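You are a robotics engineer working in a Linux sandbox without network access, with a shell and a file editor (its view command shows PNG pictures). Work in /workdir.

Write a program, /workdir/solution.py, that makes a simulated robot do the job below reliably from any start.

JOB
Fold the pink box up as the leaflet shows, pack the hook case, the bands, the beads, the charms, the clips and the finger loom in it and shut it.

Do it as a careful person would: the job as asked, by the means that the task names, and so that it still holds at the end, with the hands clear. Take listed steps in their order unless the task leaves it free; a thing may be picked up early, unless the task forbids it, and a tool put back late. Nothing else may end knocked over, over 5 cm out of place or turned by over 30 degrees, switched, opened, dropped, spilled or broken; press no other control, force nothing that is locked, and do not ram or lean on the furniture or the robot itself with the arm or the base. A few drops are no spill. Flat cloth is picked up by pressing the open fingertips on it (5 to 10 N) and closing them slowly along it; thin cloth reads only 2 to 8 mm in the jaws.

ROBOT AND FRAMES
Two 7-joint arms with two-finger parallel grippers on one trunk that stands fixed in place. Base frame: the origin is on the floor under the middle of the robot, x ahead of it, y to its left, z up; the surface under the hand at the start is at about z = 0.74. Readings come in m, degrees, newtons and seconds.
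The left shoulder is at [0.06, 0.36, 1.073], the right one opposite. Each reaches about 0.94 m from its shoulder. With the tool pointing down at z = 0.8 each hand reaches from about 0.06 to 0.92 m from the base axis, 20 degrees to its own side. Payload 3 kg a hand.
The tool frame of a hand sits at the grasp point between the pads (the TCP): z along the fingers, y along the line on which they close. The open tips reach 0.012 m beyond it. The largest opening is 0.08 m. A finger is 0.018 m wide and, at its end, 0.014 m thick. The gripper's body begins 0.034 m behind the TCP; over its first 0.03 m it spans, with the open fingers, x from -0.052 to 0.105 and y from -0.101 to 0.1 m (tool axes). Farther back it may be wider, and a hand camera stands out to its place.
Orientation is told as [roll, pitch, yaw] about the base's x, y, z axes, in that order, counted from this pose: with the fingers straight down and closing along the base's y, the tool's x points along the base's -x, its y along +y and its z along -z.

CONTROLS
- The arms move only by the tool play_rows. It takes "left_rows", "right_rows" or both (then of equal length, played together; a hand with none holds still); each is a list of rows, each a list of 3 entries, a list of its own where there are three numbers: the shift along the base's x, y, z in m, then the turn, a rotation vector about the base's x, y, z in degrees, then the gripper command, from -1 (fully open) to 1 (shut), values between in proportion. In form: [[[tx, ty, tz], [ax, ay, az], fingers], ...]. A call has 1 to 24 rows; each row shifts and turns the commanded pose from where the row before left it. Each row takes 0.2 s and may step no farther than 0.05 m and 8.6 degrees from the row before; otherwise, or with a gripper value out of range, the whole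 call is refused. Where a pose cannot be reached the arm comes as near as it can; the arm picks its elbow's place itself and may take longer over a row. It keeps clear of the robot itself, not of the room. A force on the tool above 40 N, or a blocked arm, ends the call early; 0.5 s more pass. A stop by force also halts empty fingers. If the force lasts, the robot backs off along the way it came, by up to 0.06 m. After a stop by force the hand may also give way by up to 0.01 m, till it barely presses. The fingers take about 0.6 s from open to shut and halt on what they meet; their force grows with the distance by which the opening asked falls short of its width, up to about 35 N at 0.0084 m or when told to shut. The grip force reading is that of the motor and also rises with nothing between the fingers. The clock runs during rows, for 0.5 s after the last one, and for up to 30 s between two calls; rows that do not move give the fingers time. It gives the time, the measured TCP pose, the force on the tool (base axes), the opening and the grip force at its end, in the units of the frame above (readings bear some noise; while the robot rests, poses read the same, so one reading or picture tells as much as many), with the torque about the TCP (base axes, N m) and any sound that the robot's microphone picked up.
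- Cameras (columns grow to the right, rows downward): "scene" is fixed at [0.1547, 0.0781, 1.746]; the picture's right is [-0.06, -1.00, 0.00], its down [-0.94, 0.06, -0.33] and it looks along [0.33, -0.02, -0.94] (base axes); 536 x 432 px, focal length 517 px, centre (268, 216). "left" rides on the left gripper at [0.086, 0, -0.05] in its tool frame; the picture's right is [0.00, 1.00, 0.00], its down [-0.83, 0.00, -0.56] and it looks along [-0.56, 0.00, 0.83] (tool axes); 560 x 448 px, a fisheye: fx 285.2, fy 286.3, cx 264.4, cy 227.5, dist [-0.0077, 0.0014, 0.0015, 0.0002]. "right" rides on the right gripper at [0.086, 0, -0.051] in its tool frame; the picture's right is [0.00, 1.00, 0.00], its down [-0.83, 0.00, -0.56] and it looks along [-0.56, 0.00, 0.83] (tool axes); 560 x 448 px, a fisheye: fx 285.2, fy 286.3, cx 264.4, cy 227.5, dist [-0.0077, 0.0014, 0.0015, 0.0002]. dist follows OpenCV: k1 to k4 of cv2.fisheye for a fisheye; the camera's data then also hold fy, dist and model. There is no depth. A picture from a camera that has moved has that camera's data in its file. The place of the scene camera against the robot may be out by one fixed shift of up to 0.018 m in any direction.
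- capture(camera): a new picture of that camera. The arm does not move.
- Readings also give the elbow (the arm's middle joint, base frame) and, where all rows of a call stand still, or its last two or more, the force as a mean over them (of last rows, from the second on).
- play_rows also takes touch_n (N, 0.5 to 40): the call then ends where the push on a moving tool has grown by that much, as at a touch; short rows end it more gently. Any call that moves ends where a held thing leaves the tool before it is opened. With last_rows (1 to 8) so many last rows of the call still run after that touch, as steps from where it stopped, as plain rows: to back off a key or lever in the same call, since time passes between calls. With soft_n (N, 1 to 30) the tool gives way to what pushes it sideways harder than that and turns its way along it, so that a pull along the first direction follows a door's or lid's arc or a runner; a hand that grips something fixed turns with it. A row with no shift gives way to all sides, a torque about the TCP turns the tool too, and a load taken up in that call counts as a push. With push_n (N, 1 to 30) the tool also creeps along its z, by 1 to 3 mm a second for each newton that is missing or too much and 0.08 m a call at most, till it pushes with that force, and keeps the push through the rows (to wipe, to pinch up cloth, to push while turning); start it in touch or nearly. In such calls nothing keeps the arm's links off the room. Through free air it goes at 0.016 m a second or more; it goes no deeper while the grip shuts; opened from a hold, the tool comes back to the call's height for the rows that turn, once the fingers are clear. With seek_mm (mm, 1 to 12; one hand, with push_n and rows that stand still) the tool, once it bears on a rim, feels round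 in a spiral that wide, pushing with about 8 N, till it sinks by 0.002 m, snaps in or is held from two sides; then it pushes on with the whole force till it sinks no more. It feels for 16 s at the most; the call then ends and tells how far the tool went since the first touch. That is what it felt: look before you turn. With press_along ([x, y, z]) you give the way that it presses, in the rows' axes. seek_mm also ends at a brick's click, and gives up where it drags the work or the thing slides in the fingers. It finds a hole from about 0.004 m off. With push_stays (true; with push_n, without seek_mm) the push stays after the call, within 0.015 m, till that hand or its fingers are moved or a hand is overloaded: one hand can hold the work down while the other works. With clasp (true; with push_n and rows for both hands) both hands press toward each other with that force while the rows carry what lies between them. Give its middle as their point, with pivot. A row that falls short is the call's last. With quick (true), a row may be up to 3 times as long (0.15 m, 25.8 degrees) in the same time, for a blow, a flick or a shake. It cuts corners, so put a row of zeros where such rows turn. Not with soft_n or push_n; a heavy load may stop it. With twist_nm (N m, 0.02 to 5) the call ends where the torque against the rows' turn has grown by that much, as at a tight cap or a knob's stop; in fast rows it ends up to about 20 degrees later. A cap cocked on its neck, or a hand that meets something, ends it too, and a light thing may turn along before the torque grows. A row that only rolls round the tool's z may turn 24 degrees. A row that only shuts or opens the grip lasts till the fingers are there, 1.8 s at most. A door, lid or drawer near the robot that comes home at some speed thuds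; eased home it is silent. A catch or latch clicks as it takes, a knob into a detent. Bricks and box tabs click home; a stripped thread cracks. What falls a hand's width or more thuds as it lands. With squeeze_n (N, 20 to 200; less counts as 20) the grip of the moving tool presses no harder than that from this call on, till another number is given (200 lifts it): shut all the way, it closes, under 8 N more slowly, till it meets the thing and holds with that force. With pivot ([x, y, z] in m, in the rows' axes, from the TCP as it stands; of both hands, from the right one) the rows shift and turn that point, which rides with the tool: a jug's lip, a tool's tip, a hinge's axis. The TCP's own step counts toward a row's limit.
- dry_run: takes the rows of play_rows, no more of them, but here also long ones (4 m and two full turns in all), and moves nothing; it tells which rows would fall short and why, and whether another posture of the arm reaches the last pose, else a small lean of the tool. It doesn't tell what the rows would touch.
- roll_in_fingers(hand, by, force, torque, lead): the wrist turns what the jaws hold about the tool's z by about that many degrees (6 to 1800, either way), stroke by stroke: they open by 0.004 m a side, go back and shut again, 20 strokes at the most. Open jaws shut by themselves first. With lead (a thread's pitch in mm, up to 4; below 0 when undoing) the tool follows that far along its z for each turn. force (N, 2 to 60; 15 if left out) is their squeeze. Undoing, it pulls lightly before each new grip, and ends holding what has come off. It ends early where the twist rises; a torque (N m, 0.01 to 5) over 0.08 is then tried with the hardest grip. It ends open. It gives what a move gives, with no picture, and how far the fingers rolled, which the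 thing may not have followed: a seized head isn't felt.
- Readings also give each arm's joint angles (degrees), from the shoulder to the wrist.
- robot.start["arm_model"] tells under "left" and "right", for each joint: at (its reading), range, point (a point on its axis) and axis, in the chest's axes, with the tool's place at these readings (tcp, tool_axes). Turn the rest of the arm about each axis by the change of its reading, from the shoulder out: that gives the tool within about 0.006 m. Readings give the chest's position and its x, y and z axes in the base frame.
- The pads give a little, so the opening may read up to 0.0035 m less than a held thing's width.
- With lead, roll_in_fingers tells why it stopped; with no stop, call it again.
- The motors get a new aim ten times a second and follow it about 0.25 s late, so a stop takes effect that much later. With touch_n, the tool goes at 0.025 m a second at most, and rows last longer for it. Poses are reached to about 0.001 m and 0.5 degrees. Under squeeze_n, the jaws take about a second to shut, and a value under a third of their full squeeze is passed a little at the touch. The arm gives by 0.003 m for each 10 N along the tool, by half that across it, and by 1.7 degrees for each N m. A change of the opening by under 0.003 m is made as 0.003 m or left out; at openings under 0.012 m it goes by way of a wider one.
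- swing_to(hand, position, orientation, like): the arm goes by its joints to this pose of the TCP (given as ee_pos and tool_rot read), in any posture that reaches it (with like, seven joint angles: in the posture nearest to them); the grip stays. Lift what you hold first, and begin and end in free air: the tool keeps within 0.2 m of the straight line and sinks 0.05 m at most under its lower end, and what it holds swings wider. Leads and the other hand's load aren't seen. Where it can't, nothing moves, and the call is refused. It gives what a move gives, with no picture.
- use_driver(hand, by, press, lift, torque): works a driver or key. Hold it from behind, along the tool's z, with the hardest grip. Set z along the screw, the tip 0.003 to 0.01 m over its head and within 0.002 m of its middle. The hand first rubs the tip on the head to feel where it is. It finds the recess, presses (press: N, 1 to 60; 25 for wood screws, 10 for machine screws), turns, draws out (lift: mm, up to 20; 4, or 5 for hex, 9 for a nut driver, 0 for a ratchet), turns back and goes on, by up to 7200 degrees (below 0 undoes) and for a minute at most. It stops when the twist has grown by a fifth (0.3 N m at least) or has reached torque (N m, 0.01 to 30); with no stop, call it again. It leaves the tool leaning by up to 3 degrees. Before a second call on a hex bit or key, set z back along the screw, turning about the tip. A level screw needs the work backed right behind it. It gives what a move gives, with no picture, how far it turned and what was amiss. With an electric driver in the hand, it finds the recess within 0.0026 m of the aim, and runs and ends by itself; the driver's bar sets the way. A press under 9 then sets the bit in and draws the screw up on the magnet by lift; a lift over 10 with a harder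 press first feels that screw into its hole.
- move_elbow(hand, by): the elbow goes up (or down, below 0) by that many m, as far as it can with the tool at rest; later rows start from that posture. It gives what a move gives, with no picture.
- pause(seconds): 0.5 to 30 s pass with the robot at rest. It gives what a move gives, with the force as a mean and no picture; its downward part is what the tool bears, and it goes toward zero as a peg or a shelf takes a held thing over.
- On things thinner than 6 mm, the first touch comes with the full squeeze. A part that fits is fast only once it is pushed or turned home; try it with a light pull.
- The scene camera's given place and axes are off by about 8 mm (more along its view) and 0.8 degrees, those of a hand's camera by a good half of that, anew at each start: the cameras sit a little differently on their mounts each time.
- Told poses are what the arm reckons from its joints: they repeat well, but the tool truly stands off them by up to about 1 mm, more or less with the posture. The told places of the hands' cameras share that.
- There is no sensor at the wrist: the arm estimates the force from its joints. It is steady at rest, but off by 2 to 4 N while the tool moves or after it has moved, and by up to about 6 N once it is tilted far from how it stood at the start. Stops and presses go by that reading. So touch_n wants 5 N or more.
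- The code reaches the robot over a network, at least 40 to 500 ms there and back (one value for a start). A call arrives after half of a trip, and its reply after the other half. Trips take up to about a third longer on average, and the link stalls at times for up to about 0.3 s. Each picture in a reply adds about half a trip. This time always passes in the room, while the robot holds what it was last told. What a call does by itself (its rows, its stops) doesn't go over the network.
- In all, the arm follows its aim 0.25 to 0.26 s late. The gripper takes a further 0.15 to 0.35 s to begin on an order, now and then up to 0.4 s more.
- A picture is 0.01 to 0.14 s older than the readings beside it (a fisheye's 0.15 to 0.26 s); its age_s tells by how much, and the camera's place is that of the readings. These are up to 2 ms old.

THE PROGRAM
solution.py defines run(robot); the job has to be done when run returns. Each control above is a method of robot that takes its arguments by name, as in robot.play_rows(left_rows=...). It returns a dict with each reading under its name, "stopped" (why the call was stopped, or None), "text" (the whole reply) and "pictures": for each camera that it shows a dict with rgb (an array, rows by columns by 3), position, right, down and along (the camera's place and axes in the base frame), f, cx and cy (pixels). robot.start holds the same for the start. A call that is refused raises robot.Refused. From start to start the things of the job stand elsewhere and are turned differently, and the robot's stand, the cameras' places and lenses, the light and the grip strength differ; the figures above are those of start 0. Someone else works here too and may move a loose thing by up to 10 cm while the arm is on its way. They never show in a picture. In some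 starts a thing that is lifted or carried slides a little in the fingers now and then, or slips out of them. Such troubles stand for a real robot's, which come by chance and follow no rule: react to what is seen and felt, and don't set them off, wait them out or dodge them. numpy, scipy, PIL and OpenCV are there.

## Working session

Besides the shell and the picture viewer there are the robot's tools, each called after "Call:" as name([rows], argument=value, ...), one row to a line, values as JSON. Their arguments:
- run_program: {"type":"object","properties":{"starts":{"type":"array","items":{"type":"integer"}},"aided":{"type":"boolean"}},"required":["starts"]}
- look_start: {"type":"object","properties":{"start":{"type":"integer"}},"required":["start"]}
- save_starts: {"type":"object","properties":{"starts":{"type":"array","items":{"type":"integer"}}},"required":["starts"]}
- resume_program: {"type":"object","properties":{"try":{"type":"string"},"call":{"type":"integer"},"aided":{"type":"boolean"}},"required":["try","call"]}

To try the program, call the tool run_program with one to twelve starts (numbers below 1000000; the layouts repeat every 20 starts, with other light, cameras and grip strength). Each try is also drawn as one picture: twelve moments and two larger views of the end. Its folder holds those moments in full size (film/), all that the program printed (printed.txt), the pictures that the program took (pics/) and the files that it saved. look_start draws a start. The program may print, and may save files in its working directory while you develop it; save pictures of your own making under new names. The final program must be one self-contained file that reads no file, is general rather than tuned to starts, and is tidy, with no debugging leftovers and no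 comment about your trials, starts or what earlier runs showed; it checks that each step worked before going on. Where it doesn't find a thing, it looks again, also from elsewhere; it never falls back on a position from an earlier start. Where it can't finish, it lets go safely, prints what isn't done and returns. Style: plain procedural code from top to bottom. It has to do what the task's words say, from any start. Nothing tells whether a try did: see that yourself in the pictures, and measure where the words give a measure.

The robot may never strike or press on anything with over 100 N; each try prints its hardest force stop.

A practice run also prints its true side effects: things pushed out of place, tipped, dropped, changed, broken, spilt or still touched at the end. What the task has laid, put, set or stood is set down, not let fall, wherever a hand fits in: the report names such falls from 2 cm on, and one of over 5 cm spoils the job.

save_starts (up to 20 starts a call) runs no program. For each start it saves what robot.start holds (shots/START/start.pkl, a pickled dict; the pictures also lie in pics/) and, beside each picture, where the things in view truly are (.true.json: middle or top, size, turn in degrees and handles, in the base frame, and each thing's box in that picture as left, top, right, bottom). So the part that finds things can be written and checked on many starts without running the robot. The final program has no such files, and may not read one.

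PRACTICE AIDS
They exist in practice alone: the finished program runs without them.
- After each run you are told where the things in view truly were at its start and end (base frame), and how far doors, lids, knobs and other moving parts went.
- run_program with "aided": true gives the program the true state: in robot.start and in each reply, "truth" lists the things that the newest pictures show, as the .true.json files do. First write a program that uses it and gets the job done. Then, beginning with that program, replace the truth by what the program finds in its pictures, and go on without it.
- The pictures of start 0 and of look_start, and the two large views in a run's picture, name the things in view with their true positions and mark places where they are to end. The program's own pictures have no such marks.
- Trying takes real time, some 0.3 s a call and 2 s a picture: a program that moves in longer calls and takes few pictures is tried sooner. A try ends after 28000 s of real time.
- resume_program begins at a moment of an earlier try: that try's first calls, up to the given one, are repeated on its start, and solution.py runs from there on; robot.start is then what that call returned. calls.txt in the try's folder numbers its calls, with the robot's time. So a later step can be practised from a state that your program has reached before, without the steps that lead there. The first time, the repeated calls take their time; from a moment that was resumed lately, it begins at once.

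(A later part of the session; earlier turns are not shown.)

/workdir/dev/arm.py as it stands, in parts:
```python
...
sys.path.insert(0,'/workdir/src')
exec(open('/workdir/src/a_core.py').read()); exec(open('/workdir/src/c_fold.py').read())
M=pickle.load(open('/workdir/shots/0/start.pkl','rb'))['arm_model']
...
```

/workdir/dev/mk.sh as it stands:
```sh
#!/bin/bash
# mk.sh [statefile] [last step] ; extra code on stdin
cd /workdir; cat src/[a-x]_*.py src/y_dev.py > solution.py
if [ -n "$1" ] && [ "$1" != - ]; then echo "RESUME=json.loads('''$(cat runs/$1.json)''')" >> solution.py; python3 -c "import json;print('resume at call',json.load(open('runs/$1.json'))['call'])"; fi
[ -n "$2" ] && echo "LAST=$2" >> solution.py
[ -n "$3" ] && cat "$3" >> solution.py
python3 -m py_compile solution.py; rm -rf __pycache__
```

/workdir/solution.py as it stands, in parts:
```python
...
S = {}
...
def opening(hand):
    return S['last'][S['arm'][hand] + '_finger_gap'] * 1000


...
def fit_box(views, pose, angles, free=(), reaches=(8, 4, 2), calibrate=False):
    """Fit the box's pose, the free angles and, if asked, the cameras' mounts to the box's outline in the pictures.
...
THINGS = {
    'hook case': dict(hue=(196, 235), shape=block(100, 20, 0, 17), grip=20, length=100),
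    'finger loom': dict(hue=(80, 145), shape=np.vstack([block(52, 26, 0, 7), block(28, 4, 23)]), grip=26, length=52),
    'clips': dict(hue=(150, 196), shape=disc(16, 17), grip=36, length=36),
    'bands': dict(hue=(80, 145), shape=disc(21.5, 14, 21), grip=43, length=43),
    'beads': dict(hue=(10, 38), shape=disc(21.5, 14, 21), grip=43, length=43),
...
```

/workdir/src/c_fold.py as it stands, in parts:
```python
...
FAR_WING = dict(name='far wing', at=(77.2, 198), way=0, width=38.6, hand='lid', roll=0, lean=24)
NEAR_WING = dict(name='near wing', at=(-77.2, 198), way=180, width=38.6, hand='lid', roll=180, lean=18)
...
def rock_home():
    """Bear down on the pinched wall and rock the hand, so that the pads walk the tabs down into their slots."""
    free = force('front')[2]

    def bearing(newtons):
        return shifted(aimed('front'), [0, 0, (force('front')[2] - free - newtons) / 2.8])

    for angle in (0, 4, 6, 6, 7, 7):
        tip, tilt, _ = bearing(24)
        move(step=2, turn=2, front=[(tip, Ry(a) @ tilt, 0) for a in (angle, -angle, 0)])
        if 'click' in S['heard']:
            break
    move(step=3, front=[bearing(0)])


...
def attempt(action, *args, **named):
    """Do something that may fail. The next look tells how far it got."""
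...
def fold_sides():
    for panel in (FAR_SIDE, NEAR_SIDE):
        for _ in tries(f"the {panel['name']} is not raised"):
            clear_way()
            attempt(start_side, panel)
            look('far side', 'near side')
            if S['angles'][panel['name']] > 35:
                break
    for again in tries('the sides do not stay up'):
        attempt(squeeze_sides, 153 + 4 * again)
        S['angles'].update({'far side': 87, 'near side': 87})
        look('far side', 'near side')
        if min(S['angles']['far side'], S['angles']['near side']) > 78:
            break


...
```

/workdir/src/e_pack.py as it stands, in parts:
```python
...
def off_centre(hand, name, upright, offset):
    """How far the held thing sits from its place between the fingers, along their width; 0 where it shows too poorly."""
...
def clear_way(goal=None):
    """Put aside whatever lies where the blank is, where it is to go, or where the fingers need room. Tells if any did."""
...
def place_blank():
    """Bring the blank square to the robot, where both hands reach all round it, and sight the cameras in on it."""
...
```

```bash
cd /workdir; cat src/e_pack.py
```

```text
# ---------------------------------------------------------------- moving the things and the blank

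# name: its spot in the tray, the hand's turn there, how far from its middle it is held
PACKING = {'charms': ((46.5, -5), 0, 0), 'bands': ((-46.5, -5), 0, 0), 'beads': ((0, -5), 0, 0),
           'finger loom': ((39, 20), 0, -13), 'clips': ((-40, 17), 35, 0), 'hook case': ((8, 48), 0, -12)}
JAR_ROW = -31.0
HOLD = 4.5


def thing_pose(name):
    """A thing's middle and turn in the box's frame."""
    x, y, yaw, floor = S['things'][name]
    return to_box([x, y, TABLE + floor]), S['mirror'] * (yaw - S['yaw'])


def footprint(name):
    thing, (middle, turn) = THINGS[name], thing_pose(name)
    if thing['length'] == thing['grip']:
        return middle + disc(thing['grip'] / 2, 0)[::3]
    return middle + np.array([[x, y * thing['grip'] / 2, 0] for y in (-1, 1)
                              for x in np.linspace(-0.5, 0.5, 5) * thing['length']]) @ Rz(turn).T


def room(points, obstacles):
    """The least distance from any of the points to the convex hull of any obstacle; below 0 inside one."""
    hulls = [cv2.convexHull(np.float32(obstacle)[:, :2].copy()) for obstacle in obstacles]
    return min([-cv2.pointPolygonTest(hull, (float(p[0]), float(p[1])), True) for hull in hulls for p in points] + [999])


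def leaflet_ground(back):
    """The ground that the leaflet covers, from that far behind its foot."""
    along = (S['leaflet'][1] - S['leaflet'][0]) / 420
    return to_box([[*(end + depth * along[::-1] * [1, -1]), TABLE] for end in S['leaflet'] for depth in (back, 200)])


def neighbours(name):
    """The ground taken by the other things and by the panels that stand."""
    placed = placings(S['pose'], S['angles'])
    standing = [to_box((RIMS[each][0][:, None] + [[0, 0, -1.5], [0, 0, 1.5]]).reshape(-1, 3) @ turn.T + shift)
                for each, (turn, shift) in placed.items() if turn[2, 2] < cos(30)]
    return [footprint(each) for each in S['things'] if each != name] + standing


def nearest_hand(name):
    return 'lid' if (S['things'][name][1] > 0) == (S['mirror'] > 0) else 'front'


def needs_lean(name):
    """Whether a thing lies where no hand can take it from straight above."""
    return within_reach(nearest_hand(name), (thing_pose(name)[0], np.eye(3), 0))[1][2, 2] < cos(3)


def plan_grip(hand, name, offset):
    """The upright pose in which to take a thing, turned so that fingers and hand have the most room, and the fingers' room."""
    thing, (middle, turn) = THINGS[name], thing_pose(name)
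    out = 1 if hand == 'front' else -1
    if thing['length'] > thing['grip']:
        turns = [out * ((out * turn + 60) % 180 - 60)]
    elif needs_lean(name):
        turns = np.degrees(np.arctan2(*from_shoulder(hand, middle)[1::-1])) + np.array([-10, 0, 10])
    else:
        turns = out * np.arange(-45, 106, 15)
    body = np.array([[x, y, 0] for x in (-35, 52) for y in (-101, -50, 0, 50, 101)] + [[-105, -20, 0], [-105, 20, 0]])
    others, plans = neighbours(name), []
    for turn in turns:
        for spare in (20, 12, 7):
            gap, tip = thing['grip'] + spare, middle + Rz(turn) @ [offset, 0, HOLD + 2 * needs_lean(name)]
            fingers = np.array([[x, side * (gap / 2 + y), 0] for x in (-9, 0, 9) for y in (0, 4, 8, 12, 15) for side in (-1, 1)])
            free = room(tip + fingers @ Rz(turn).T, others)
            worth = min(free, 6) + min(room(tip + body @ Rz(turn).T, [leaflet_ground(22)]), 15) + spare / 10 - abs(turn) / 100
            plans.append((worth, (tip, Rz(turn), gap), free))
    return max(plans, key=lambda plan: plan[0])[1:]


def draw_clear(hand, name):
    """Draw a thing out of a tight place, with the shut fingers on its top."""
    others = neighbours(name)
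    way = max(disc(20, 0), key=lambda way: sum(room(footprint(name) + part * way, others) for part in (0.3, 0.6, 1)))
    top = within_reach(hand, (thing_pose(name)[0] + [0, 0, THINGS[name]['shape'][:, 2].max() + 6], np.eye(3), 0))
    travel(**{hand: top})
    move(step=2, options=dict(touch_n=6), **{hand: [shifted(top, [0, 0, -12])]})
    move(step=5, **{hand: [shifted(aimed(hand), way)]})


def off_centre(hand, name, upright, offset):
    """How far the held thing sits from its place between the fingers, along their width; 0 where it shows too poorly."""
    view = photograph(S['arm'][hand])
    worth = np.full(view['pink'].shape, -1, np.int32)
    for outline in colour_outlines(view, name, 0.3):
        cv2.fillConvexPoly(worth, outline, 1)
    shifts, scores = np.arange(-30, 31, 2), []
    for shift in shifts:
        body = where(hand)[0] + (THINGS[name]['shape'] + [shift - offset, 0, -HOLD]) @ upright.T
        cover = np.zeros(worth.shape, np.uint8)
        cv2.fillConvexPoly(cover, cv2.convexHull(np.int32(project(view, to_world(body)))), 1)
        scores.append(np.sum(worth * cover))
    log('INHAND', name, shifts[np.argmax(scores)], max(scores))  #DEV
    return abs(shifts[np.argmax(scores)]) if max(scores) > 500 else 0


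def close_on(hand, pose):
    """Go down round a thing and shut the jaws, unless the fingers land on something."""
    move(**{hand: [within_reach(hand, shifted(pose, [0, 0, z])) for z in (45, 25)]})
    move(step=5, turn=3, options=dict(touch_n=10), **{hand: [within_reach(hand, pose)]})
    if where(hand)[0][2] < pose[0][2] + 2.5:
        grip(hand, 0, dict(squeeze_n=25))


def pick(name, offset):
    """Look at a thing from close by and grip it. Returns the hand, and the upright pose that the grip stands for."""
    for _ in tries(f'the {name} cannot be picked up', 8):
        hand, expected = nearest_hand(name), S['things'][name]
        retire(other(hand))
        views = pictures(**{hand: raised(plan_grip(hand, name, offset)[0], 115)})
        if find_thing(views, name) is None:
            search_for(name)
            continue
        note_things(views)
        seen_thing(name, expected)  #DEV
        if np.linalg.norm(S['things'][name][:2] - expected[:2]) > 30:
            continue
        pose, free = plan_grip(hand, name, offset)
        if free < -1:
            attempt(draw_clear, hand, name)
            continue
        attempt(close_on, hand, pose)
        if abs(opening(hand) - THINGS[name]['grip'] + 1) < 3 and off_centre(hand, name, pose[1], offset) < 7:
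            S['holding'] = hand
            return hand, pose
        grip(hand, pose[2])


def lift_to(hand, pose):
    travel(z=68, **{hand: raised(pose, 68)})


def lower(hand, pose):
    """Bring the held thing straight down to that pose, or until it meets something."""
    if not move(step=20, **{hand: [shifted(pose, [0, 0, 26])]}):
        move(step=5, options=dict(touch_n=10), **{hand: [pose]})


def release(hand):
    grip(hand, opening(hand) + 7)
    move(step=15, **{hand: [shifted(aimed(hand), [0, 0, 26])]})
    S['holding'] = None


def carry(name, spot, turn, offset, floor):
    """Take a thing to a spot and set it down; put it back if it has slid or does not get down there.

    Returns the hand if the thing lies on the spot."""
    hand, upright = pick(name, offset)
    home, height = aimed(hand), upright[0][2] - thing_pose(name)[0][2]
    goal = np.array([*spot, floor + height + 0.3]) + Rz(turn) @ [offset, 0, 0], Rz(turn) @ upright[1].T @ home[1], 0
    attempt(lift_to, hand, goal)
    if S['holding'] and off_centre(hand, name, Rz(turn), offset) < 11:
        attempt(lower, hand, goal)
    if S['holding'] and np.linalg.norm(where(hand)[0] - goal[0]) < 6:
        release(hand)
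        S['things'][name] = np.array([*to_world([*spot, 0])[:2], S['yaw'] + S['mirror'] * turn, floor])
        return hand
    for action in (lift_to, lower):
        if S['holding']:
            action(hand, home)
    if S['holding']:
        release(hand)
    else:
        print(f'The {name} slipped out of the fingers.')
        S['things'][name][:2] = measured(S['arm'][hand])[0][:2]
    return None


def blank_ground(pose, margin):
    """The ground that the blank covers at that pose, with a margin."""
    front = [(83, -74)] if 'inner wall' in S['angles'] else [(77, -174), (129, -129), (129, 122)]
    corners = np.array([[x, y, 0] for x, y in symmetric(front + [(116, 166), (116, 229), (61, 290)])])
    corners = (corners[:, None] + disc(margin, 0)[::4]).reshape(-1, 3)
    return to_box(corners @ (Rz(pose[2]) @ S['flip']).T + [*pose[:2], TABLE])


def park(name, keep_free):
    """Move a thing to the nearest bare spot off the ground that is to be kept free."""
    start, radius, spots = thing_pose(name)[0], THINGS[name]['length'] / 2, []
    others = neighbours(name)
    for x in range(260, 760, 20):
        for y in range(-520, 621, 20):
            spot = to_box([x, y, TABLE])
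            if (on_table((x, y), radius + 25) and 380 < np.hypot(x - 60, abs(y) - 360) < 680 and y * S['things'][name][1] > 0
                    and room([spot], keep_free) > radius + 12 and room([spot], others) > radius + 30
                    and room([spot], [leaflet_ground(0)]) > 115):
                busy = S['clutter'][int((x - PLAN[0, 0, 0]) / GRID), int((y - PLAN[0, 0, 1]) / GRID)]
                spots.append((np.linalg.norm(spot - start) + 2000 * busy, tuple(spot[:2])))
    if not spots:
        raise Trouble(f'there is no room to put the {name} aside')
    carry(name, min(spots)[1], 0, 0, 0)


def clear_way(goal=None):
    """Put aside whatever lies where the blank is, where it is to go, or where the fingers need room. Tells if any did."""
    for again in tries('the table round the blank cannot be cleared', 10):
        last = S['pose'] if goal is None else goal
        keep_free = [np.vstack([blank_ground(S['pose'], 20), blank_ground(last, 45)]) if goal is not None else blank_ground(last, 28)]
        in_the_way = [name for name in S['things'] if name not in S['packed'] and room(footprint(name), keep_free) < 0]
        if not in_the_way:
            if again and goal is None:
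                look()
            return again > 0
        park(max(in_the_way, key=lambda name: room(footprint(name), neighbours(name))), keep_free)


def slide_blank(goal):
    """Press on both ends of the blank and take it to that pose."""
    for hand, y, turn in (('front', -110, 45), ('lid', 170, -45)):
        hold_down(hand, 30, y, within_reach(hand, over(30, y, 50, turn))[1], 9, 0)
    paths = {hand: [] for hand in S['arm']}
    for part in np.linspace(0, 1, 5)[1:]:
        x, y, yaw = S['pose'] + part * (goal - S['pose'])
        for hand, path in paths.items():
            (tip, tilt, gap), turn = aimed(hand), Rz(S['mirror'] * (yaw - S['yaw']))
            path.append((to_box([x, y, TABLE]) + turn @ tip, turn @ tilt, gap))
    move(step=4.5, turn=1.2, **paths)
    S['pose'] = goal.copy()
    move(step=4, **{hand: [raised(aimed(hand), 12)] for hand in paths})
    set_frame(*goal, S['mirror'])


def place_blank():
    """Bring the blank square to the robot, where both hands reach all round it, and sight the cameras in on it."""
    for _ in tries('the blank cannot be slid into place', 6):
        set_frame(*S['place'], S['mirror'])
        clear_way(S['place'])
        set_frame(*S['pose'], S['mirror'])
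        views = look()
        if np.all(np.abs(S['pose'] - S['place']) < [10, 15, 3.5]):
            break
        attempt(slide_blank, S['place'])
    views += pictures(front=over(-10, -70, 150, 45), lid=over(-10, 190, 150, -45))
    views += pictures(front=over(-30, -70, 170, 0), lid=over(-30, 190, 170, 0))
    S['pose'], _, share = fit_box(views, S['pose'], {}, reaches=(6, 3, 2), calibrate=True)
    seen(S['pose'], {}, share, ())  #DEV
    set_frame(*S['pose'], S['mirror'])


# ---------------------------------------------------------------- packing

def nudge(hand, name):
    """Push a jar toward the front wall with the shut fingers."""
    x, y = PACKING[name][0]
    high = np.array([x, y + 42, 34.0]), np.eye(3), 0
    grip(hand, 0)
    move(step=14, **{hand: [high]})
    move(step=7, options=dict(touch_n=10), **{hand: [raised(high, 9)]})
    move(step=6, **{hand: [(np.array([x, JAR_ROW + back, 9]), np.eye(3), 0) for back in (33.5, 38)]})
    S['things'][name][:2] = to_world([x, JAR_ROW, 0])[:2]


def well_packed(name):
    """Whether a thing lies where the wings and the flap will pass it, and leaves the others their room."""
    points, (spot, _, _) = footprint(name), PACKING[name]
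    resting = spot[0], JAR_ROW if THINGS[name]['grip'] > 40 else spot[1]
    inside = np.abs(points[:, 0]).max() < 75 and points[:, 1].min() > -59 and points[:, 1].max() < 68
    return inside and (len(S['packed']) == len(PACKING) or np.linalg.norm(thing_pose(name)[0][:2] - resting) < 12)


def check_packing():
    """Look into the tray. What does not lie well there counts as not packed."""
    views = look() + pictures(front=over(26, 0, 150, 0), lid=rest_pose('lid'))[:1]
    note_things(views)
    for name in S['packed']:
        if find_thing(views, name) is None:
            attempt(search_for, name)
        log('PACKED', name, find_thing(views, name) is not None, thing_pose(name)[0], round(thing_pose(name)[1]), well_packed(name))  #DEV
    S['packed'] = [name for name in S['packed'] if well_packed(name)]


def pack():
    for _ in tries('the things are not all in the box', 20):
        name = next(name for name in PACKING if name not in S['packed'])
        if needs_lean(name) and S['things'][name][3] == 0:
            park(name, [blank_ground(S['pose'], 28)])
            continue
        hand = carry(name, *PACKING[name], 3)
        if hand:
            S['packed'].append(name)
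            if THINGS[name]['grip'] > 40:
                attempt(nudge, hand, name)
        if not hand or len(S['packed']) == len(PACKING):
            check_packing()
        if len(S['packed']) == len(PACKING):
            return
```

```bash
cd /workdir; cat src/f_shut.py src/g_main.py src/y_dev.py
```

```text
# ---------------------------------------------------------------- shutting

def slide_tray(goal):
    """Take the tray by its front wall to that pose."""
    travel(front=(np.array([0, -68.0, 33]), np.eye(3), 34))
    grip('front', 0, dict(squeeze_n=20))
    held = aimed('front')
    S['pose'] = goal.copy()
    set_frame(*goal, S['mirror'])
    move(step=20, turn=3, front=[held])
    grip('front', 34)


def crease_wing(panel, height):
    """Bend a wing right over, down to that height above the lid, so that it comes to rest just past upright."""
    pin_beside(panel)
    hand, lean = panel['hand'], panel['lean']
    if S['angles'].get(panel['name'], 0) < 25:
        panel = raise_edge(panel, 100)
    else:
        first = S['angles'][panel['name']] - 15
        travel(**{hand: push_pose(panel, first, lean, 7, -8)})
        move(step=7, **{hand: [push_pose(panel, a, lean, 7, 3) for a in sweep(first, 100)]})
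    flat = panel_pose(panel, [-17, 0, height], [9, 0, 0], Ry(lean))
    move(step=7, **{hand: [push_pose(panel, a, lean, 7, 3) for a in sweep(100, 140)] + [shifted(flat, [0, 0, 5]), flat]})
    wait(2.5)
    move(step=10, **{hand: [shifted(flat, [0, 0, 8])] + [push_pose(panel, a, lean, 7) for a in sweep(135, 80, 14)]})


def crease_flap():
    """Bend the flap no farther than upright, so that it will spring against the front wall and hold the lid."""
    retire('lid')
    hold_down('front', 0, 145, Rx(18) @ Rz(90), 28)
    ease_off([raise_edge(FLAP, 92)], 92, [FLAP['lean']])


def fold_lid_edges():
    goal = np.array([working_distance(440, 145, 102), -115 * S['mirror'], 0])
    for _ in tries('the tray cannot be slid into place'):
        if clear_way(goal):
            look()
        attempt(slide_tray, goal)
        look()
        if np.all(np.abs(S['pose'] - goal) < [20, 20, 8]):
            break
    for panel, height in (FAR_WING, 4.5), (NEAR_WING, 5.5):
        for again in tries(f"the {panel['name']} does not stay upright"):
            clear_way()
            attempt(crease_wing, panel, max(height - 2 * again, 0))
            S['angles'][panel['name']] = 90
            look(panel['name'])
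            if S['angles'][panel['name']] > 86:
                break
    for _ in tries('the flap is not folded'):
        clear_way()
        attempt(crease_flap)
        S['angles']['flap'] = 44
        look('flap')
        if S['angles']['flap'] > 30:
            break


def on_lid(total, along, out=0.0):
    """A point on the lid's outside, when the lid stands at that angle to the table and the back wall has gone first."""
    return np.array([0, 71.6, 1.5]) + Rx(min(0.87 * total, 90)) @ [0, 46.8, 0] + Rx(total) @ [0, along, -out]


def flap_pose(total, flap, lean=30):
    """Both fingers behind the flap, which stands at that angle to the lid."""
    _, y, z = on_lid(total, 133.2)
    tip, tilt, _ = push_pose(dict(FLAP, at=(0, y)), total + flap, lean, np.interp(total + flap, [45, 62], [12, 22]))
    return tip + [0, 0, z - 1.5], tilt, 50


def lid_pose(total, along, lean):
    """Open jaws, their one finger on the lid's outside and the other behind it."""
    out = 1.5 + 14 * max(sin(total + lean - 180), 0) + (133.2 - along) * max(-cos(total + lean), 0) * (total + lean < 90)
    return on_lid(total, along, out) + Rx(-lean) @ [0, 54, 0], Rx(-lean), 80


def straddle_pose(total):
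    """Open jaws, one finger behind the back wall and the other on top of the lid."""
    back, hinge, along = np.array([0, 74.5, 42.0]), on_lid(total, 0, 1.5), Rx(total)[:, 1]
    ahead = (back - hinge) @ along
    top = hinge + along * (ahead + np.sqrt(ahead ** 2 + 80 ** 2 - (back - hinge) @ (back - hinge)))
    return (back + top) / 2, Rx(-np.degrees(np.arcsin((top - back)[2] / 80))), 80


def tuck_pose(total, flap, lean=30, reach=30.0):
    """Both fingertips on the outside of the flap, that far from its crease."""
    out = 1.5 + (FLAP['width'] - reach) * np.tan(np.radians(max(270 - lean - total - flap, 0)))
    corner = on_lid(total, 133.2) + [0, 5, 0] + Rx(total + flap) @ [0, reach, -out]
    return corner - Rx(lean) @ [0, 9, 0], Rx(lean) @ Rz(90), 50


def hold_tray():
    top = np.array([0, -73, 58.0]), Rx(35) @ Rz(90), 60
    travel(front=top)
    move(step=3, front=[raised(top, 42)])


def raise_back():
    """Lift the lid by its flap until the back wall stands, and let it spring back part of the way."""
    hold_tray()
    travel(lid=shifted(flap_pose(0, 40), [0, 12, 0]))
    move(step=5, lid=[flap_pose(0, 45), flap_pose(2, 62)])
    move(step=14, lid=[flap_pose(t, 62) for t in sweep(2, 108)])
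    wait(2)
    move(step=14, lid=[flap_pose(t, np.interp(t, [45, 105], [45, 60])) for t in sweep(108, 40)])
    move(step=20, lid=[shifted(aimed('lid'), [0, 25, 0])])


def lower_lid():
    """Bring the lid over the tray, until the hand that holds the tray has to make way for it."""
    first = lid_pose(30, 118, 40)
    move(step=20, lid=[shifted(first, [0, 25, 25]), first])
    move(step=14, lid=[lid_pose(t, 118, 38) for t in sweep(30, 117)])
    move(step=10, lid=[lid_pose(120, 88, 40), lid_pose(134, 88, 45)])
    move(step=5, front=[raised(aimed('front'), 56)])
    away = shifted(aimed('front'), [0, -10, 8])
    move(step=14, front=[away, shifted(away, [0, -55, 5]), shifted(away, [0, -80, 50])],
         lid=[lid_pose(134, 88, 45), straddle_pose(142), straddle_pose(150)])


def tuck_flap(farther):
    """Push the flap in behind the front wall while the lid goes down, and press the lid home. Tells if it went."""
    move(step=20, front=[shifted(tuck_pose(150, 30), [0, -6, z]) for z in (30, 12)])
    resync(S['arm']['front'])
    for total, flap in (150, 45), (150, 58), (151, 72), (153, 86), (155, 96), (158, 98), (161, 98), (162, 98):
        move(step=4, front=[shifted(tuck_pose(total, flap), [0, farther, 0])], lid=[straddle_pose(total - 1)])
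    blocked = move(step=3, options=dict(touch_n=12), lid=[straddle_pose(165), straddle_pose(169)])
    move(step=4, front=[shifted(aimed('front'), [0, -16, 5]), shifted(aimed('front'), [0, -60, 15])])
    blocked = blocked or move(step=4, options=dict(touch_n=20), lid=[straddle_pose(t) for t in (173, 177, 182)])
    return not blocked or where('lid')[0][2] < straddle_pose(174)[0][2]


def close_lid():
    lower_lid()
    for again in tries('the flap does not go in behind the front wall'):
        move(step=4, lid=[straddle_pose(150)])
        if tuck_flap(1.5 * again):
            break
    wait(3)
    move(step=3, lid=[shifted(aimed('lid'), [0, 4, 20])])


def is_shut():
    """Look at the box from both ends and from the side, where a gaping lid shows best."""
    views = pictures(front=over(0, -150, 190, 90), lid=over(0, 200, 190, -90))
    views += pictures(front=over(-110, -20, 130, 0), lid=rest_pose('lid'))[:1]
    S['angles'].update({'back wall': 87, 'lid': 93, 'flap': 86})
    pose = fit_box(views, S['pose'], S['angles'], reaches=(12, 6, 3))[0]
    _, angles, share = fit_box(views, pose, S['angles'], ['lid'], (5, 2))
    seen(pose, angles, share, ['lid'])  #DEV
    return share > 0.5 and abs(angles['lid'] - 93) < 6


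def shut():
    for _ in tries('the back wall is not raised'):
        attempt(raise_back)
        angle = search_angle([photograph(S['arm']['front'])], S['pose'], S['angles'], 'back wall', SWINGS['wall'])
        log('BACK', angle)  #DEV
        if angle > 22:
            break
        look('flap')
    for _ in tries('the lid does not stay shut', 3):
        attempt(close_lid)
        if is_shut():
            return
        S['angles'].update({'back wall': 52, 'lid': 48, 'flap': 60})
        look('lid', 'back wall', 'flap')
        hold_tray()


# ---------------------------------------------------------------- the job

STEPS = [(survey, 'finding the box and the things'), (place_blank, 'laying the blank straight'),
         (fold_sides, 'raising the sides'), (fold_all_ears, 'folding the ears'), (fold_front, 'rolling the front wall'),
         (fold_lid_edges, 'folding the wings and the flap'), (pack, 'packing'), (shut, 'shutting the lid')]


def let_go():
    """Set down whatever is still held, and take both hands out of the way."""
    hand = S['holding']
    if hand:
        move(step=5, options=dict(touch_n=8), **{hand: [raised(aimed(hand), HOLD)]})
        release(hand)
    retire('front', 'lid')


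def run(robot):
    begin(robot)
    for number, (step, _) in enumerate(STEPS):
        if skip(number):  #DEV
            continue  #DEV
        try:
            step()
        except (Trouble, robot.Refused) as trouble:
            print(f'Stopped: {trouble}. Not done: ' + ', '.join(what for _, what in STEPS[number:]) + '.')
            break
    else:
        print('The box is folded, packed and shut.')
    try:
        let_go()
    except (Trouble, robot.Refused) as trouble:
        print(f'The hands are not drawn back: {trouble}.')
    finish()  #DEV


np.set_printoptions(precision=1,suppress=True,linewidth=200,legacy='1.25')
import json,sys,pickle
_f=open('log.txt','w'); T={}; _g=open('joints.txt','w')
RESUME=None; LAST=99; OFF=0
def log(*a): print(*a,file=_f,flush=True)
def short(n): return ''.join(w[:2] for w in n.split())
def tname(n):
    m=S['mirror']>0
    return 'pink box '+n.replace('far ','right ' if m else 'left ').replace('near ','left ' if m else 'right ').replace('wing','lid wing').replace('flap','lid flap')
def note(r):
    new=[t['name'] for t in r.get('truth',[])]; s=''
    for t in r.get('truth',[]):
        o=T.get(t['name'])
        if o and 'centre' in t and 'carry' not in S.get('fn','') and 'slide' not in S.get('fn','') and 'nudge' not in S.get('fn','') and not t['name'].startswith('pink box ') and np.linalg.norm(np.subtract(o['centre'],t['centre']))>.012 and S['last'].get('left_finger_gap') and t['name']!=S.get('inhand'): s+=f" MOVED {t['name']} {np.round(np.subtract(t['centre'],o['centre'])*1000)}"
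        if t.get('tilt',0)>12: s+=f" TILT {t['name']} {t['tilt']}"
        T[t['name']]=t
    if not new or 'origin' not in S: return ''
    s+=' '+' '.join(f"{short(n)}={T[tname(n)]['now']:.0f}" for n in PANELS if tname(n) in new and abs(T[tname(n)].get('now',0)-S['angles'].get(n,0))>4)
    if 'pink box' in new: b=T['pink box']; s+=f" |{np.round(to_box(np.array(b['centre'])*1000)).astype(int)} {(b['yaw']-S['yaw']+90)%180-90:.0f} {b['tilt']}"
    return s
def num(): return S['robot']._n-1+OFF
def trace(hs):
    r=S['last']; s=''
    print(json.dumps({k:v for k,v in r.items() if k.startswith(('left','right','time'))}|{'n':num()},default=lambda a:a.tolist()),file=_g,flush=True)
    for h in hs: s+=f" {h[0]}{where(h)[0]} F{np.round(force(h)).astype(int)} g{opening(h):.0f}"
    extra=[l[:160] for l in r['text'].split('\n') if not l.startswith(('left_','right_','chest','time','left joints','right joints','stops so far'))]
    fr=sys._getframe(1); names=[]
    while fr and fr.f_code.co_name!='run':
        if fr.f_code.co_name not in ('move','<dictcomp>','<listcomp>'): names.append(fr.f_code.co_name)
        fr=fr.f_back
    S['fn']=' '.join(names)
    log(f"[{num()}] {'<'.join(names[:2])}{s}",extra or '',note(r))
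def photograph(arm):
    r=S['robot'].capture(camera=arm); log(f"[{num()}] cap",arm,note(r)); return prepare(r['pictures'][arm],arm)
def seen(pose,angles,share,moved):
    b=T.get('pink box'); e=''
    if b: e=f"err {(pose[:2]-np.array(b['centre'][:2])*1000)} {(pose[2]-b['yaw']+90)%180-90:.1f}"
    log(f"[{num()}] SEEN {pose} {share:.2f} {e}",' '.join(f"{short(n)}={angles[n]:.0f}"+(f"/{T[tname(n)]['now']:.0f}" if tname(n) in T else '') for n in moved))
def seen_thing(n,e):
    t=T.get(n)
    if t: log(f"[{num()}] THING {n} err {S['things'][n][:2]-np.array(t['centre'][:2])*1000} {(S['things'][n][2]-t['yaw']+90)%180-90 if n[0] in 'hf' else 0:.0f} floor {S['things'][n][3]:.0f}"+(f' SHIFTED {S["things"][n][:2]-e[:2]}' if np.linalg.norm(S['things'][n][:2]-e[:2])>8 else ''))
def skip(number):
    global OFF
    if RESUME:
        if number==0:
            st=RESUME['S']; OFF=RESUME['call']
            S.update(mount={k:np.array(v) for k,v in st['mount'].items()},things={k:np.array((v+[0])[:4]) for k,v in st['things'].items()},angles=st['angles'],packed=st['packed'],edge=st['edge'],clutter=np.zeros(PLAN.shape[:2]),**{k:np.array(st[k]) for k in ('pose','place','leaflet')})
            set_frame(*S['pose'],st['mirror']); note(S['last'])
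        if number<RESUME['step']: return True
    if number:
        json.dump(dict(step=number,call=num(),S={k:S[k] for k in ('mount','things','angles','packed','edge','pose','place','leaflet','mirror')}),open(f'state{number}.json','w'),default=lambda a:a.tolist())
    if number==1: log('PLACE',S['place'],'edge',S['edge'][0],'leaflet',S['leaflet'].ravel(),'mirror',S['mirror'])
    log(f"[{num()}] STEP {number} t={S['last']['time']:.0f}")
    return number>LAST
def finish():
    r=S['robot'].capture(camera='scene'); note(r); log('END',f"t={S['last']['time']:.0f}",' '.join(f"{short(n)}={T[tname(n)]['now']:.0f}" for n in PANELS if tname(n) in T and 'now' in T[tname(n)]))
_print=print
def print(*a,**k):
    if 'file' not in k: log('PRINT',*a)
    _print(*a,**k)
```

```bash
cd /workdir; ls view | head -80; ls runs/080_start231 runs/080_start231/pics | head -80; cat runs/080_start231/printed.txt
```

```text
a.png
leaf.png
m.png
sheet_left0.png
sheet_left1.png
sheet_right0.png
sheet_right1.png
sheet_scene0.png
sheet_scene1.png
top.png
runs/080_start231:
calls.txt
film
film.png
joints.txt
log.txt
pics
printed.txt
solution.py
state1.json
state2.json
state3.json
state4.json
state5.json
state6.json
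state7.json

runs/080_start231/pics:
000_left.json
000_left.png
000_right.json
000_right.png
000_scene.json
000_scene.png
005_left.json
005_left.png
006_right.json
006_right.png
009_left.json
009_left.png
010_right.json
010_right.png
012_left.json
012_left.png
013_right.json
013_right.png
016_left.json
016_left.png
017_right.json
017_right.png
021_left.json
021_left.png
026_left.json
026_left.png
028_left.json
028_left.png
037_right.json
037_right.png
042_right.json
042_right.png
044_right.json
044_right.png
052_right.json
052_right.png
053_left.json
053_left.png
068_right.json
068_right.png
069_left.json
069_left.png
072_right.json
072_right.png
073_left.json
073_left.png
076_right.json
076_right.png
077_left.json
077_left.png
100_right.json
100_right.png
101_left.json
101_left.png
124_right.json
124_right.png
125_left.json
125_left.png
134_right.json
134_right.png
135_left.json
135_left.png
The box is folded, packed and shut.
```

View /workdir/start0/pics/000_scene.png

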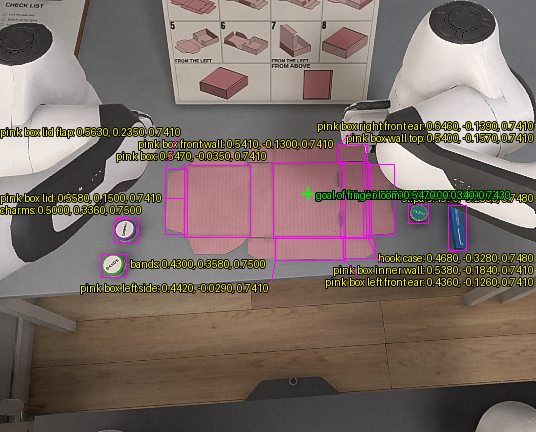

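View /workdir/view/leaf.png

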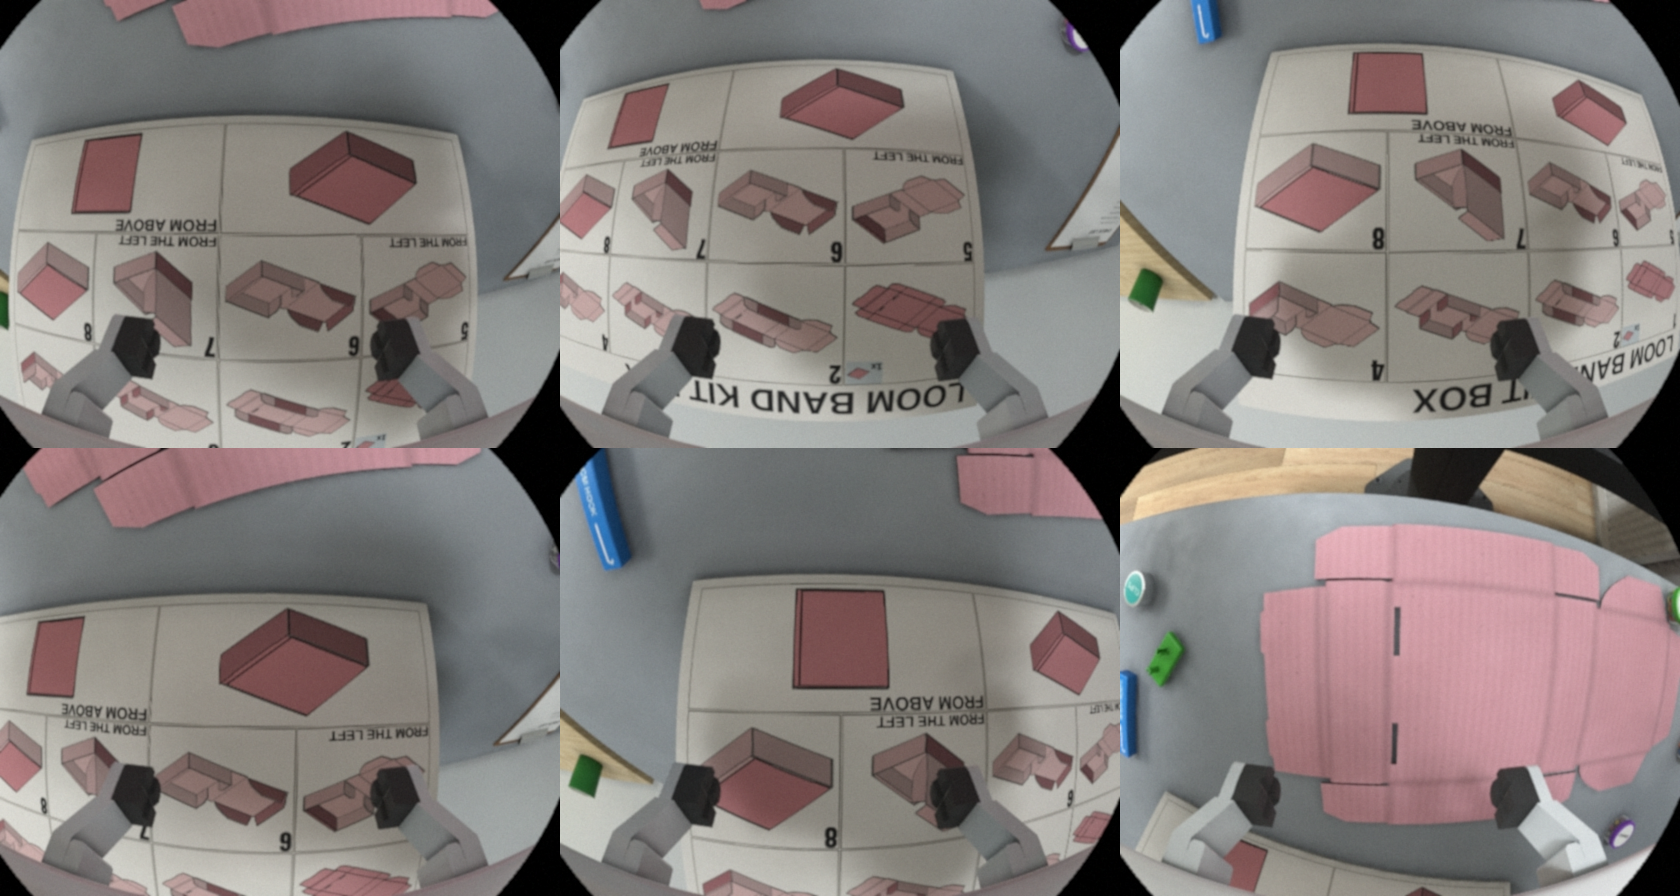

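```bash
cd /workdir; python3 - <<'E'
import re
def sub(f,a,b):
    s=open(f).read(); assert s.count(a)==1,(f,a,s.count(a)); open(f,'w').write(s.replace(a,b))
sub('src/f_shut.py',"(FAR_WING, 4.5), (NEAR_WING, 5.5)","(FAR_WING, 5.5), (NEAR_WING, 5)")
sub('src/c_fold.py',"""is not raised"):
            clear_way()
            attempt(start_side, panel)""","""is not raised"):
            if np.any(np.abs(S['pose'] - S['place']) > [25, 30, 8]):
                place_blank()
            clear_way()
            attempt(start_side, panel)""")
sub('src/c_fold.py',"(0, 4, 6, 6, 7, 7)","(0, 4, 6, 6, 7, 7, 7, 7)")
sub('src/e_pack.py',"fit_box(views, S['pose'], {}, reaches=(6, 3, 2), calibrate=True)","fit_box(views, S['pose'], S['angles'], reaches=(6, 3, 2), calibrate=True)")
sub('src/e_pack.py','''def lift_to(hand, pose):''','''def still_held(name):
    if S['holding'] and opening(S['holding']) < THINGS[name]['grip'] - 8:
        S['holding'] = None
    return S['holding'] is not None


def lift_to(hand, pose):''')
sub('src/e_pack.py',"if S['holding'] and off_centre(","if still_held(name) and off_centre(")
sub('src/e_pack.py',"if S['holding'] and np.linalg.norm(where","if still_held(name) and np.linalg.norm(where")
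sub('src/e_pack.py',"""        if S['holding']:
            action(hand, home)
    if S['holding']:""","""        if still_held(name):
            action(hand, home)
    if still_held(name):""")
E
dev/mk.sh; grep -n "still_held" solution.py
```

```text
1163:def still_held(name):
1193:    if still_held(name) and off_centre(hand, name, Rz(turn), offset) < 11:
1195:    if still_held(name) and np.linalg.norm(where(hand)[0] - goal[0]) < 6:
1200:        if still_held(name):
1202:    if still_held(name):
```

Call:
run_program(starts=[301,302,303,305,306,308,309,310,314,315,316,318], aided=true)

```text
start 301: the program ran to its end; ended at 867 s after 436 calls; force stops 0; side effects: none; picture: runs/081_start301/film.png
truly, at the start (base frame, m): pink box middle [0.514, 0.048, 0.741], turned 20.0 degrees; hook case middle [0.696, -0.258, 0.748], turned -22.0 degrees; pink box inside top [0.514, 0.049, 0.743], turned 20.0 degrees; bands middle [0.698, 0.399, 0.75], turned -14.0 degrees; beads middle [0.507, 0.392, 0.75], turned 28.0 degrees; charms middle [0.427, 0.419, 0.75], turned 111.0 degrees; clips middle [0.545, -0.273, 0.748], turned -117.0 degrees; finger loom middle [0.578, -0.182, 0.751], turned 114.0 degrees; pink box right lid wing middle [0.538, 0.257, 0.741], turned to 0.0 degrees (shut 90.0, open 0.0); pink box right back ear middle [0.58, 0.173, 0.741], turned to 0.0 degrees (shut 90.0, open 0.0); pink box inner wall middle [0.566, -0.092, 0.741], turned to 0.0 degrees (shut 90.0, open 0.0); pink box lid flap middle [0.42, 0.301, 0.741], turned to 0.0 degrees (shut 90.0, open 0.0); pink box lid middle [0.45, 0.221, 0.741], turned to -0.0 degrees (shut 90.0, open 0.0); pink box wall top middle [0.557, -0.067, 0.741], turned to -0.0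 degrees (shut 90.0, open 0.0); pink box front wall middle [0.548, -0.042, 0.741], turned to -0.0 degrees (shut 90.0, open 0.0); pink box back wall middle [0.481, 0.137, 0.741], turned to -0.0 degrees (shut 90.0, open 0.0)
truly, at the end (base frame, m): pink box middle [0.537, -0.118, 0.741], turned 1.0 degrees; pink box inside top [0.537, -0.116, 0.743], turned 1.0 degrees; pink box wall top middle [0.538, -0.186, 0.789], turned to 88.5 degrees (shut 90.0, open 0.0); pink box front wall middle [0.538, -0.189, 0.765], turned to 89.4 degrees (shut 90.0, open 0.0); pink box inner wall middle [0.538, -0.182, 0.766], turned to 90.6 degrees (shut 90.0, open 0.0); pink box lid flap middle [0.538, -0.178, 0.766], turned to 85.6 degrees (shut 90.0, open 0.0); pink box left side middle [0.455, -0.118, 0.765], turned to 89.4 degrees (shut 90.0, open 0.0); pink box left lid wing middle [0.46, -0.114, 0.769], turned to 91.6 degrees (shut 90.0, open 0.0); pink box lid middle [0.537, -0.11, 0.787], turned to 94.1 degrees (shut 90.0, open 0.0); pink box right side middle [0.619, -0.117, 0.765], turned to 89.4 degrees (shut 90.0, open 0.0); pink box left back ear middle [0.481, -0.05, 0.765], turned to 89.5 degrees (shut 90.0, open 0.0); pink box back wall middle [0.536, -0.045, 0.765], turned to 87.4 degrees (shut 90.0, open 0.0)
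truly, parts that move: pink box right lid wing turns from 90 (shut) to 0 (open) degrees: 0 at the start, 0 to 164.1 on the way, 92.6 at the end; pink box right back ear turns from 90 (shut) to 0 (open) degrees: 0 at the start, -23.1 to 160.9 on the way, 89.5 at the end; pink box inner wall turns from 90 (shut) to 0 (open) degrees: 0 at the start, 0 to 106.6 on the way, 90.6 at the end; pink box lid flap turns from 90 (shut) to 0 (open) degrees: 0 at the start, 0 to 100.2 on the way, 85.6 at the end; pink box lid turns from 90 (shut) to 0 (open) degrees: -0 at the start, -0 to 94.1 on the way, 94.1 at the end; pink box wall top turns from 90 (shut) to 0 (open) degrees: -0 at the start, -0.3 to 98.3 on the way, 88.5 at the end; pink box front wall turns from 90 (shut) to 0 (open) degrees: -0 at the start, -0 to 90.9 on the way, 89.4 at the end; pink box back wall turns from 90 (shut) to 0 (open) degrees: -0 at the start, -0.1 to 90.6 on the way, 87.4 at the end
The box is folded, packed and shut.

start 302: the program ran to its end; ended at 693 s after 388 calls; force stops 0; side effects: none; picture: runs/081_start302/film.png
truly, at the start (base frame, m): pink box middle [0.435, -0.028, 0.741], turned 5.0 degrees; hook case middle [0.502, -0.383, 0.748], turned -13.0 degrees; pink box inside top [0.434, -0.026, 0.743], turned 5.0 degrees; bands middle [0.314, 0.225, 0.75], turned -45.0 degrees; beads middle [0.484, 0.33, 0.75], turned -19.0 degrees; charms middle [0.604, 0.226, 0.75], turned 70.0 degrees; clips middle [0.367, -0.353, 0.748], turned -118.0 degrees; finger loom middle [0.435, -0.311, 0.751], turned -40.0 degrees; leaflet middle [0.721, -0.151, 0.873], turned -101.0 degrees; pink box right front ear middle [0.548, -0.116, 0.741], turned to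 -0.0 degrees (shut 90.0, open 0.0); pink box inner wall middle [0.447, -0.176, 0.741], turned to 0.0 degrees (shut 90.0, open 0.0); pink box wall top middle [0.445, -0.149, 0.741], turned to -0.0 degrees (shut 90.0, open 0.0); pink box front wall middle [0.443, -0.123, 0.741], turned to -0.0 degrees (shut 90.0, open 0.0); pink box right lid wing middle [0.513, 0.168, 0.741], turned to 0.0 degrees (shut 90.0, open 0.0); pink box right back ear middle [0.531, 0.076, 0.741], turned to 0.0 degrees (shut 90.0, open 0.0); pink box right side middle [0.539, -0.019, 0.741], turned to -0.0 degrees (shut 90.0, open 0.0)
truly, at the end (base frame, m): pink box middle [0.441, -0.114, 0.741], turned 0.0 degrees; pink box inside top [0.441, -0.112, 0.743], turned 0.0 degrees; pink box wall top middle [0.441, -0.182, 0.789], turned to 88.8 degrees (shut 90.0, open 0.0); pink box front wall middle [0.441, -0.186, 0.765], turned to 89.4 degrees (shut 90.0, open 0.0); pink box inner wall middle [0.441, -0.178, 0.765], turned to 90.3 degrees (shut 90.0, open 0.0); pink box lid middle [0.441, -0.107, 0.786], turned to 94.5 degrees (shut 90.0, open 0.0); pink box right side middle [0.523, -0.114, 0.765], turned to 89.5 degrees (shut 90.0, open 0.0); pink box left side middle [0.36, -0.114, 0.765], turned to 89.5 degrees (shut 90.0, open 0.0); pink box left lid wing middle [0.365, -0.109, 0.768], turned to 91.8 degrees (shut 90.0, open 0.0); leaflet middle [0.721, -0.151, 0.873], turned -101.0 degrees; pink box back wall middle [0.441, -0.041, 0.765], turned to 87.5 degrees (shut 90.0, open 0.0); pink box left back ear middle [0.386, -0.045, 0.765], turned to 89.5 degrees (shut 90.0, open 0.0)
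truly, parts that move: pink box right front ear turns from 90 (shut) to 0 (open) degrees: -0 at the start, -22.7 to 145.1 on the way, 89.6 at the end; pink box inner wall turns from 90 (shut) to 0 (open) degrees: 0 at the start, 0 to 105.5 on the way, 90.3 at the end; pink box wall top turns from 90 (shut) to 0 (open) degrees: -0 at the start, -0.2 to 98.2 on the way, 88.8 at the end; pink box front wall turns from 90 (shut) to 0 (open) degrees: -0 at the start, -0.3 to 90.9 on the way, 89.4 at the end; pink box right lid wing turns from 90 (shut) to 0 (open) degrees: 0 at the start, 0 to 168.9 on the way, 94.6 at the end; pink box right back ear turns from 90 (shut) to 0 (open) degrees: 0 at the start, -23.1 to 162.8 on the way, 89.5 at the end; pink box right side turns from 90 (shut) to 0 (open) degrees: -0 at the start, -0 to 146.3 on the way, 89.5 at the end; pink box lid turns from 90 (shut) to 0 (open) degrees: -0 at the start, -0.1 to 94.5 on the way, 94.5 at the end
The box is folded, packed and shut.

start 303: the program ran to its end; ended at 714 s after 375 calls; force stops 0; side effects: none; picture: runs/081_start303/film.png
truly, at the start (base frame, m): pink box middle [0.563, 0.233, 0.741], turned -165.0 degrees; hook case middle [0.688, -0.105, 0.748], turned -14.0 degrees; pink box inside top [0.564, 0.232, 0.743], turned -165.0 degrees; bands middle [0.489, 0.464, 0.75], turned 57.0 degrees; beads middle [0.41, 0.478, 0.75], turned 60.0 degrees; charms middle [0.456, 0.547, 0.75], turned -90.0 degrees; clips middle [0.432, -0.197, 0.748], turned -146.0 degrees; finger loom middle [0.428, 0.015, 0.751], turned 159.0 degrees; pink box inner wall middle [0.525, 0.377, 0.741], turned to 0.0 degrees (shut 90.0, open 0.0); pink box wall top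 middle [0.532, 0.351, 0.741], turned to -0.0 degrees (shut 90.0, open 0.0); pink box front wall middle [0.539, 0.325, 0.741], turned to -0.0 degrees (shut 90.0, open 0.0); pink box right front ear middle [0.437, 0.3, 0.741], turned to -0.0 degrees (shut 90.0, open 0.0); pink box left front ear middle [0.639, 0.355, 0.741], turned to -0.0 degrees (shut 90.0, open 0.0); pink box right lid wing middle [0.521, 0.027, 0.741], turned to 0.0 degrees (shut 90.0, open 0.0); pink box right side middle [0.462, 0.206, 0.741], turned to -0.0 degrees (shut 90.0, open 0.0); pink box left side middle [0.665, 0.261, 0.741], turned to -0.0 degrees (shut 90.0, open 0.0)
truly, at the end (base frame, m): pink box middle [0.485, 0.115, 0.742], turned 180.0 degrees; hook case middle [0.721, -0.199, 0.748], turned 0.0 degrees; pink box inside top [0.485, 0.113, 0.743], turned 180.0 degrees; bands middle [0.439, 0.148, 0.754], turned 62.0 degrees; beads middle [0.409, 0.493, 0.75], turned 63.0 degrees; charms middle [0.532, 0.149, 0.754], turned -92.0 degrees; clips middle [0.44, -0.339, 0.748], turned -147.0 degrees; finger loom middle [0.58, 0.478, 0.751], turned 180.0 degrees; pink box wall top middle [0.486, 0.184, 0.789], turned to 88.4 degrees (shut 90.0, open 0.0); pink box front wall middle [0.486, 0.187, 0.765], turned to 89.4 degrees (shut 90.0, open 0.0); pink box inner wall middle [0.486, 0.18, 0.766], turned to 90.7 degrees (shut 90.0, open 0.0); pink box left front ear middle [0.538, 0.183, 0.765], turned to 89.6 degrees (shut 90.0, open 0.0); pink box lid flap middle [0.484, -0.15, 0.755], turned to 44.3 degrees (shut 90.0, open 0.0); pink box right side middle [0.404, 0.115, 0.765], turned to 89.1 degrees (shut 90.0, open 0.0); pink box left side middle [0.567, 0.115, 0.765],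 turned to 89.1 degrees (shut 90.0, open 0.0); pink box right lid wing middle [0.408, -0.073, 0.759], turned to 91.7 degrees (shut 90.0, open 0.0)
truly, parts that move: pink box inner wall turns from 90 (shut) to 0 (open) degrees: 0 at the start, 0 to 107.1 on the way, 90.7 at the end; pink box wall top turns from 90 (shut) to 0 (open) degrees: -0 at the start, -0.3 to 98.1 on the way, 88.4 at the end; pink box front wall turns from 90 (shut) to 0 (open) degrees: -0 at the start, -0.1 to 91.1 on the way, 89.4 at the end; pink box right front ear turns from 90 (shut) to 0 (open) degrees: -0 at the start, -23.5 to 146.9 on the way, 89.6 at the end; pink box left front ear turns from 90 (shut) to 0 (open) degrees: -0 at the start, -18.9 to 145.6 on the way, 89.6 at the end; pink box right lid wing turns from 90 (shut) to 0 (open) degrees: 0 at the start, 0 to 160.7 on the way, 91.7 at the end; pink box right side turns from 90 (shut) to 0 (open) degrees: -0 at the start, -0 to 146.5 on the way, 89.1 at the end; pink box left side turns from 90 (shut) to 0 (open) degrees: -0 at the start, -0 to 144.8 on the way, 89.1 at the end
Stopped: the beads cannot be picked up. Not done: packing, shutting the lid.

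start 305: the program ran to its end; ended at 716 s after 417 calls; force stops 0; side effects: none; picture: runs/081_start305/film.png
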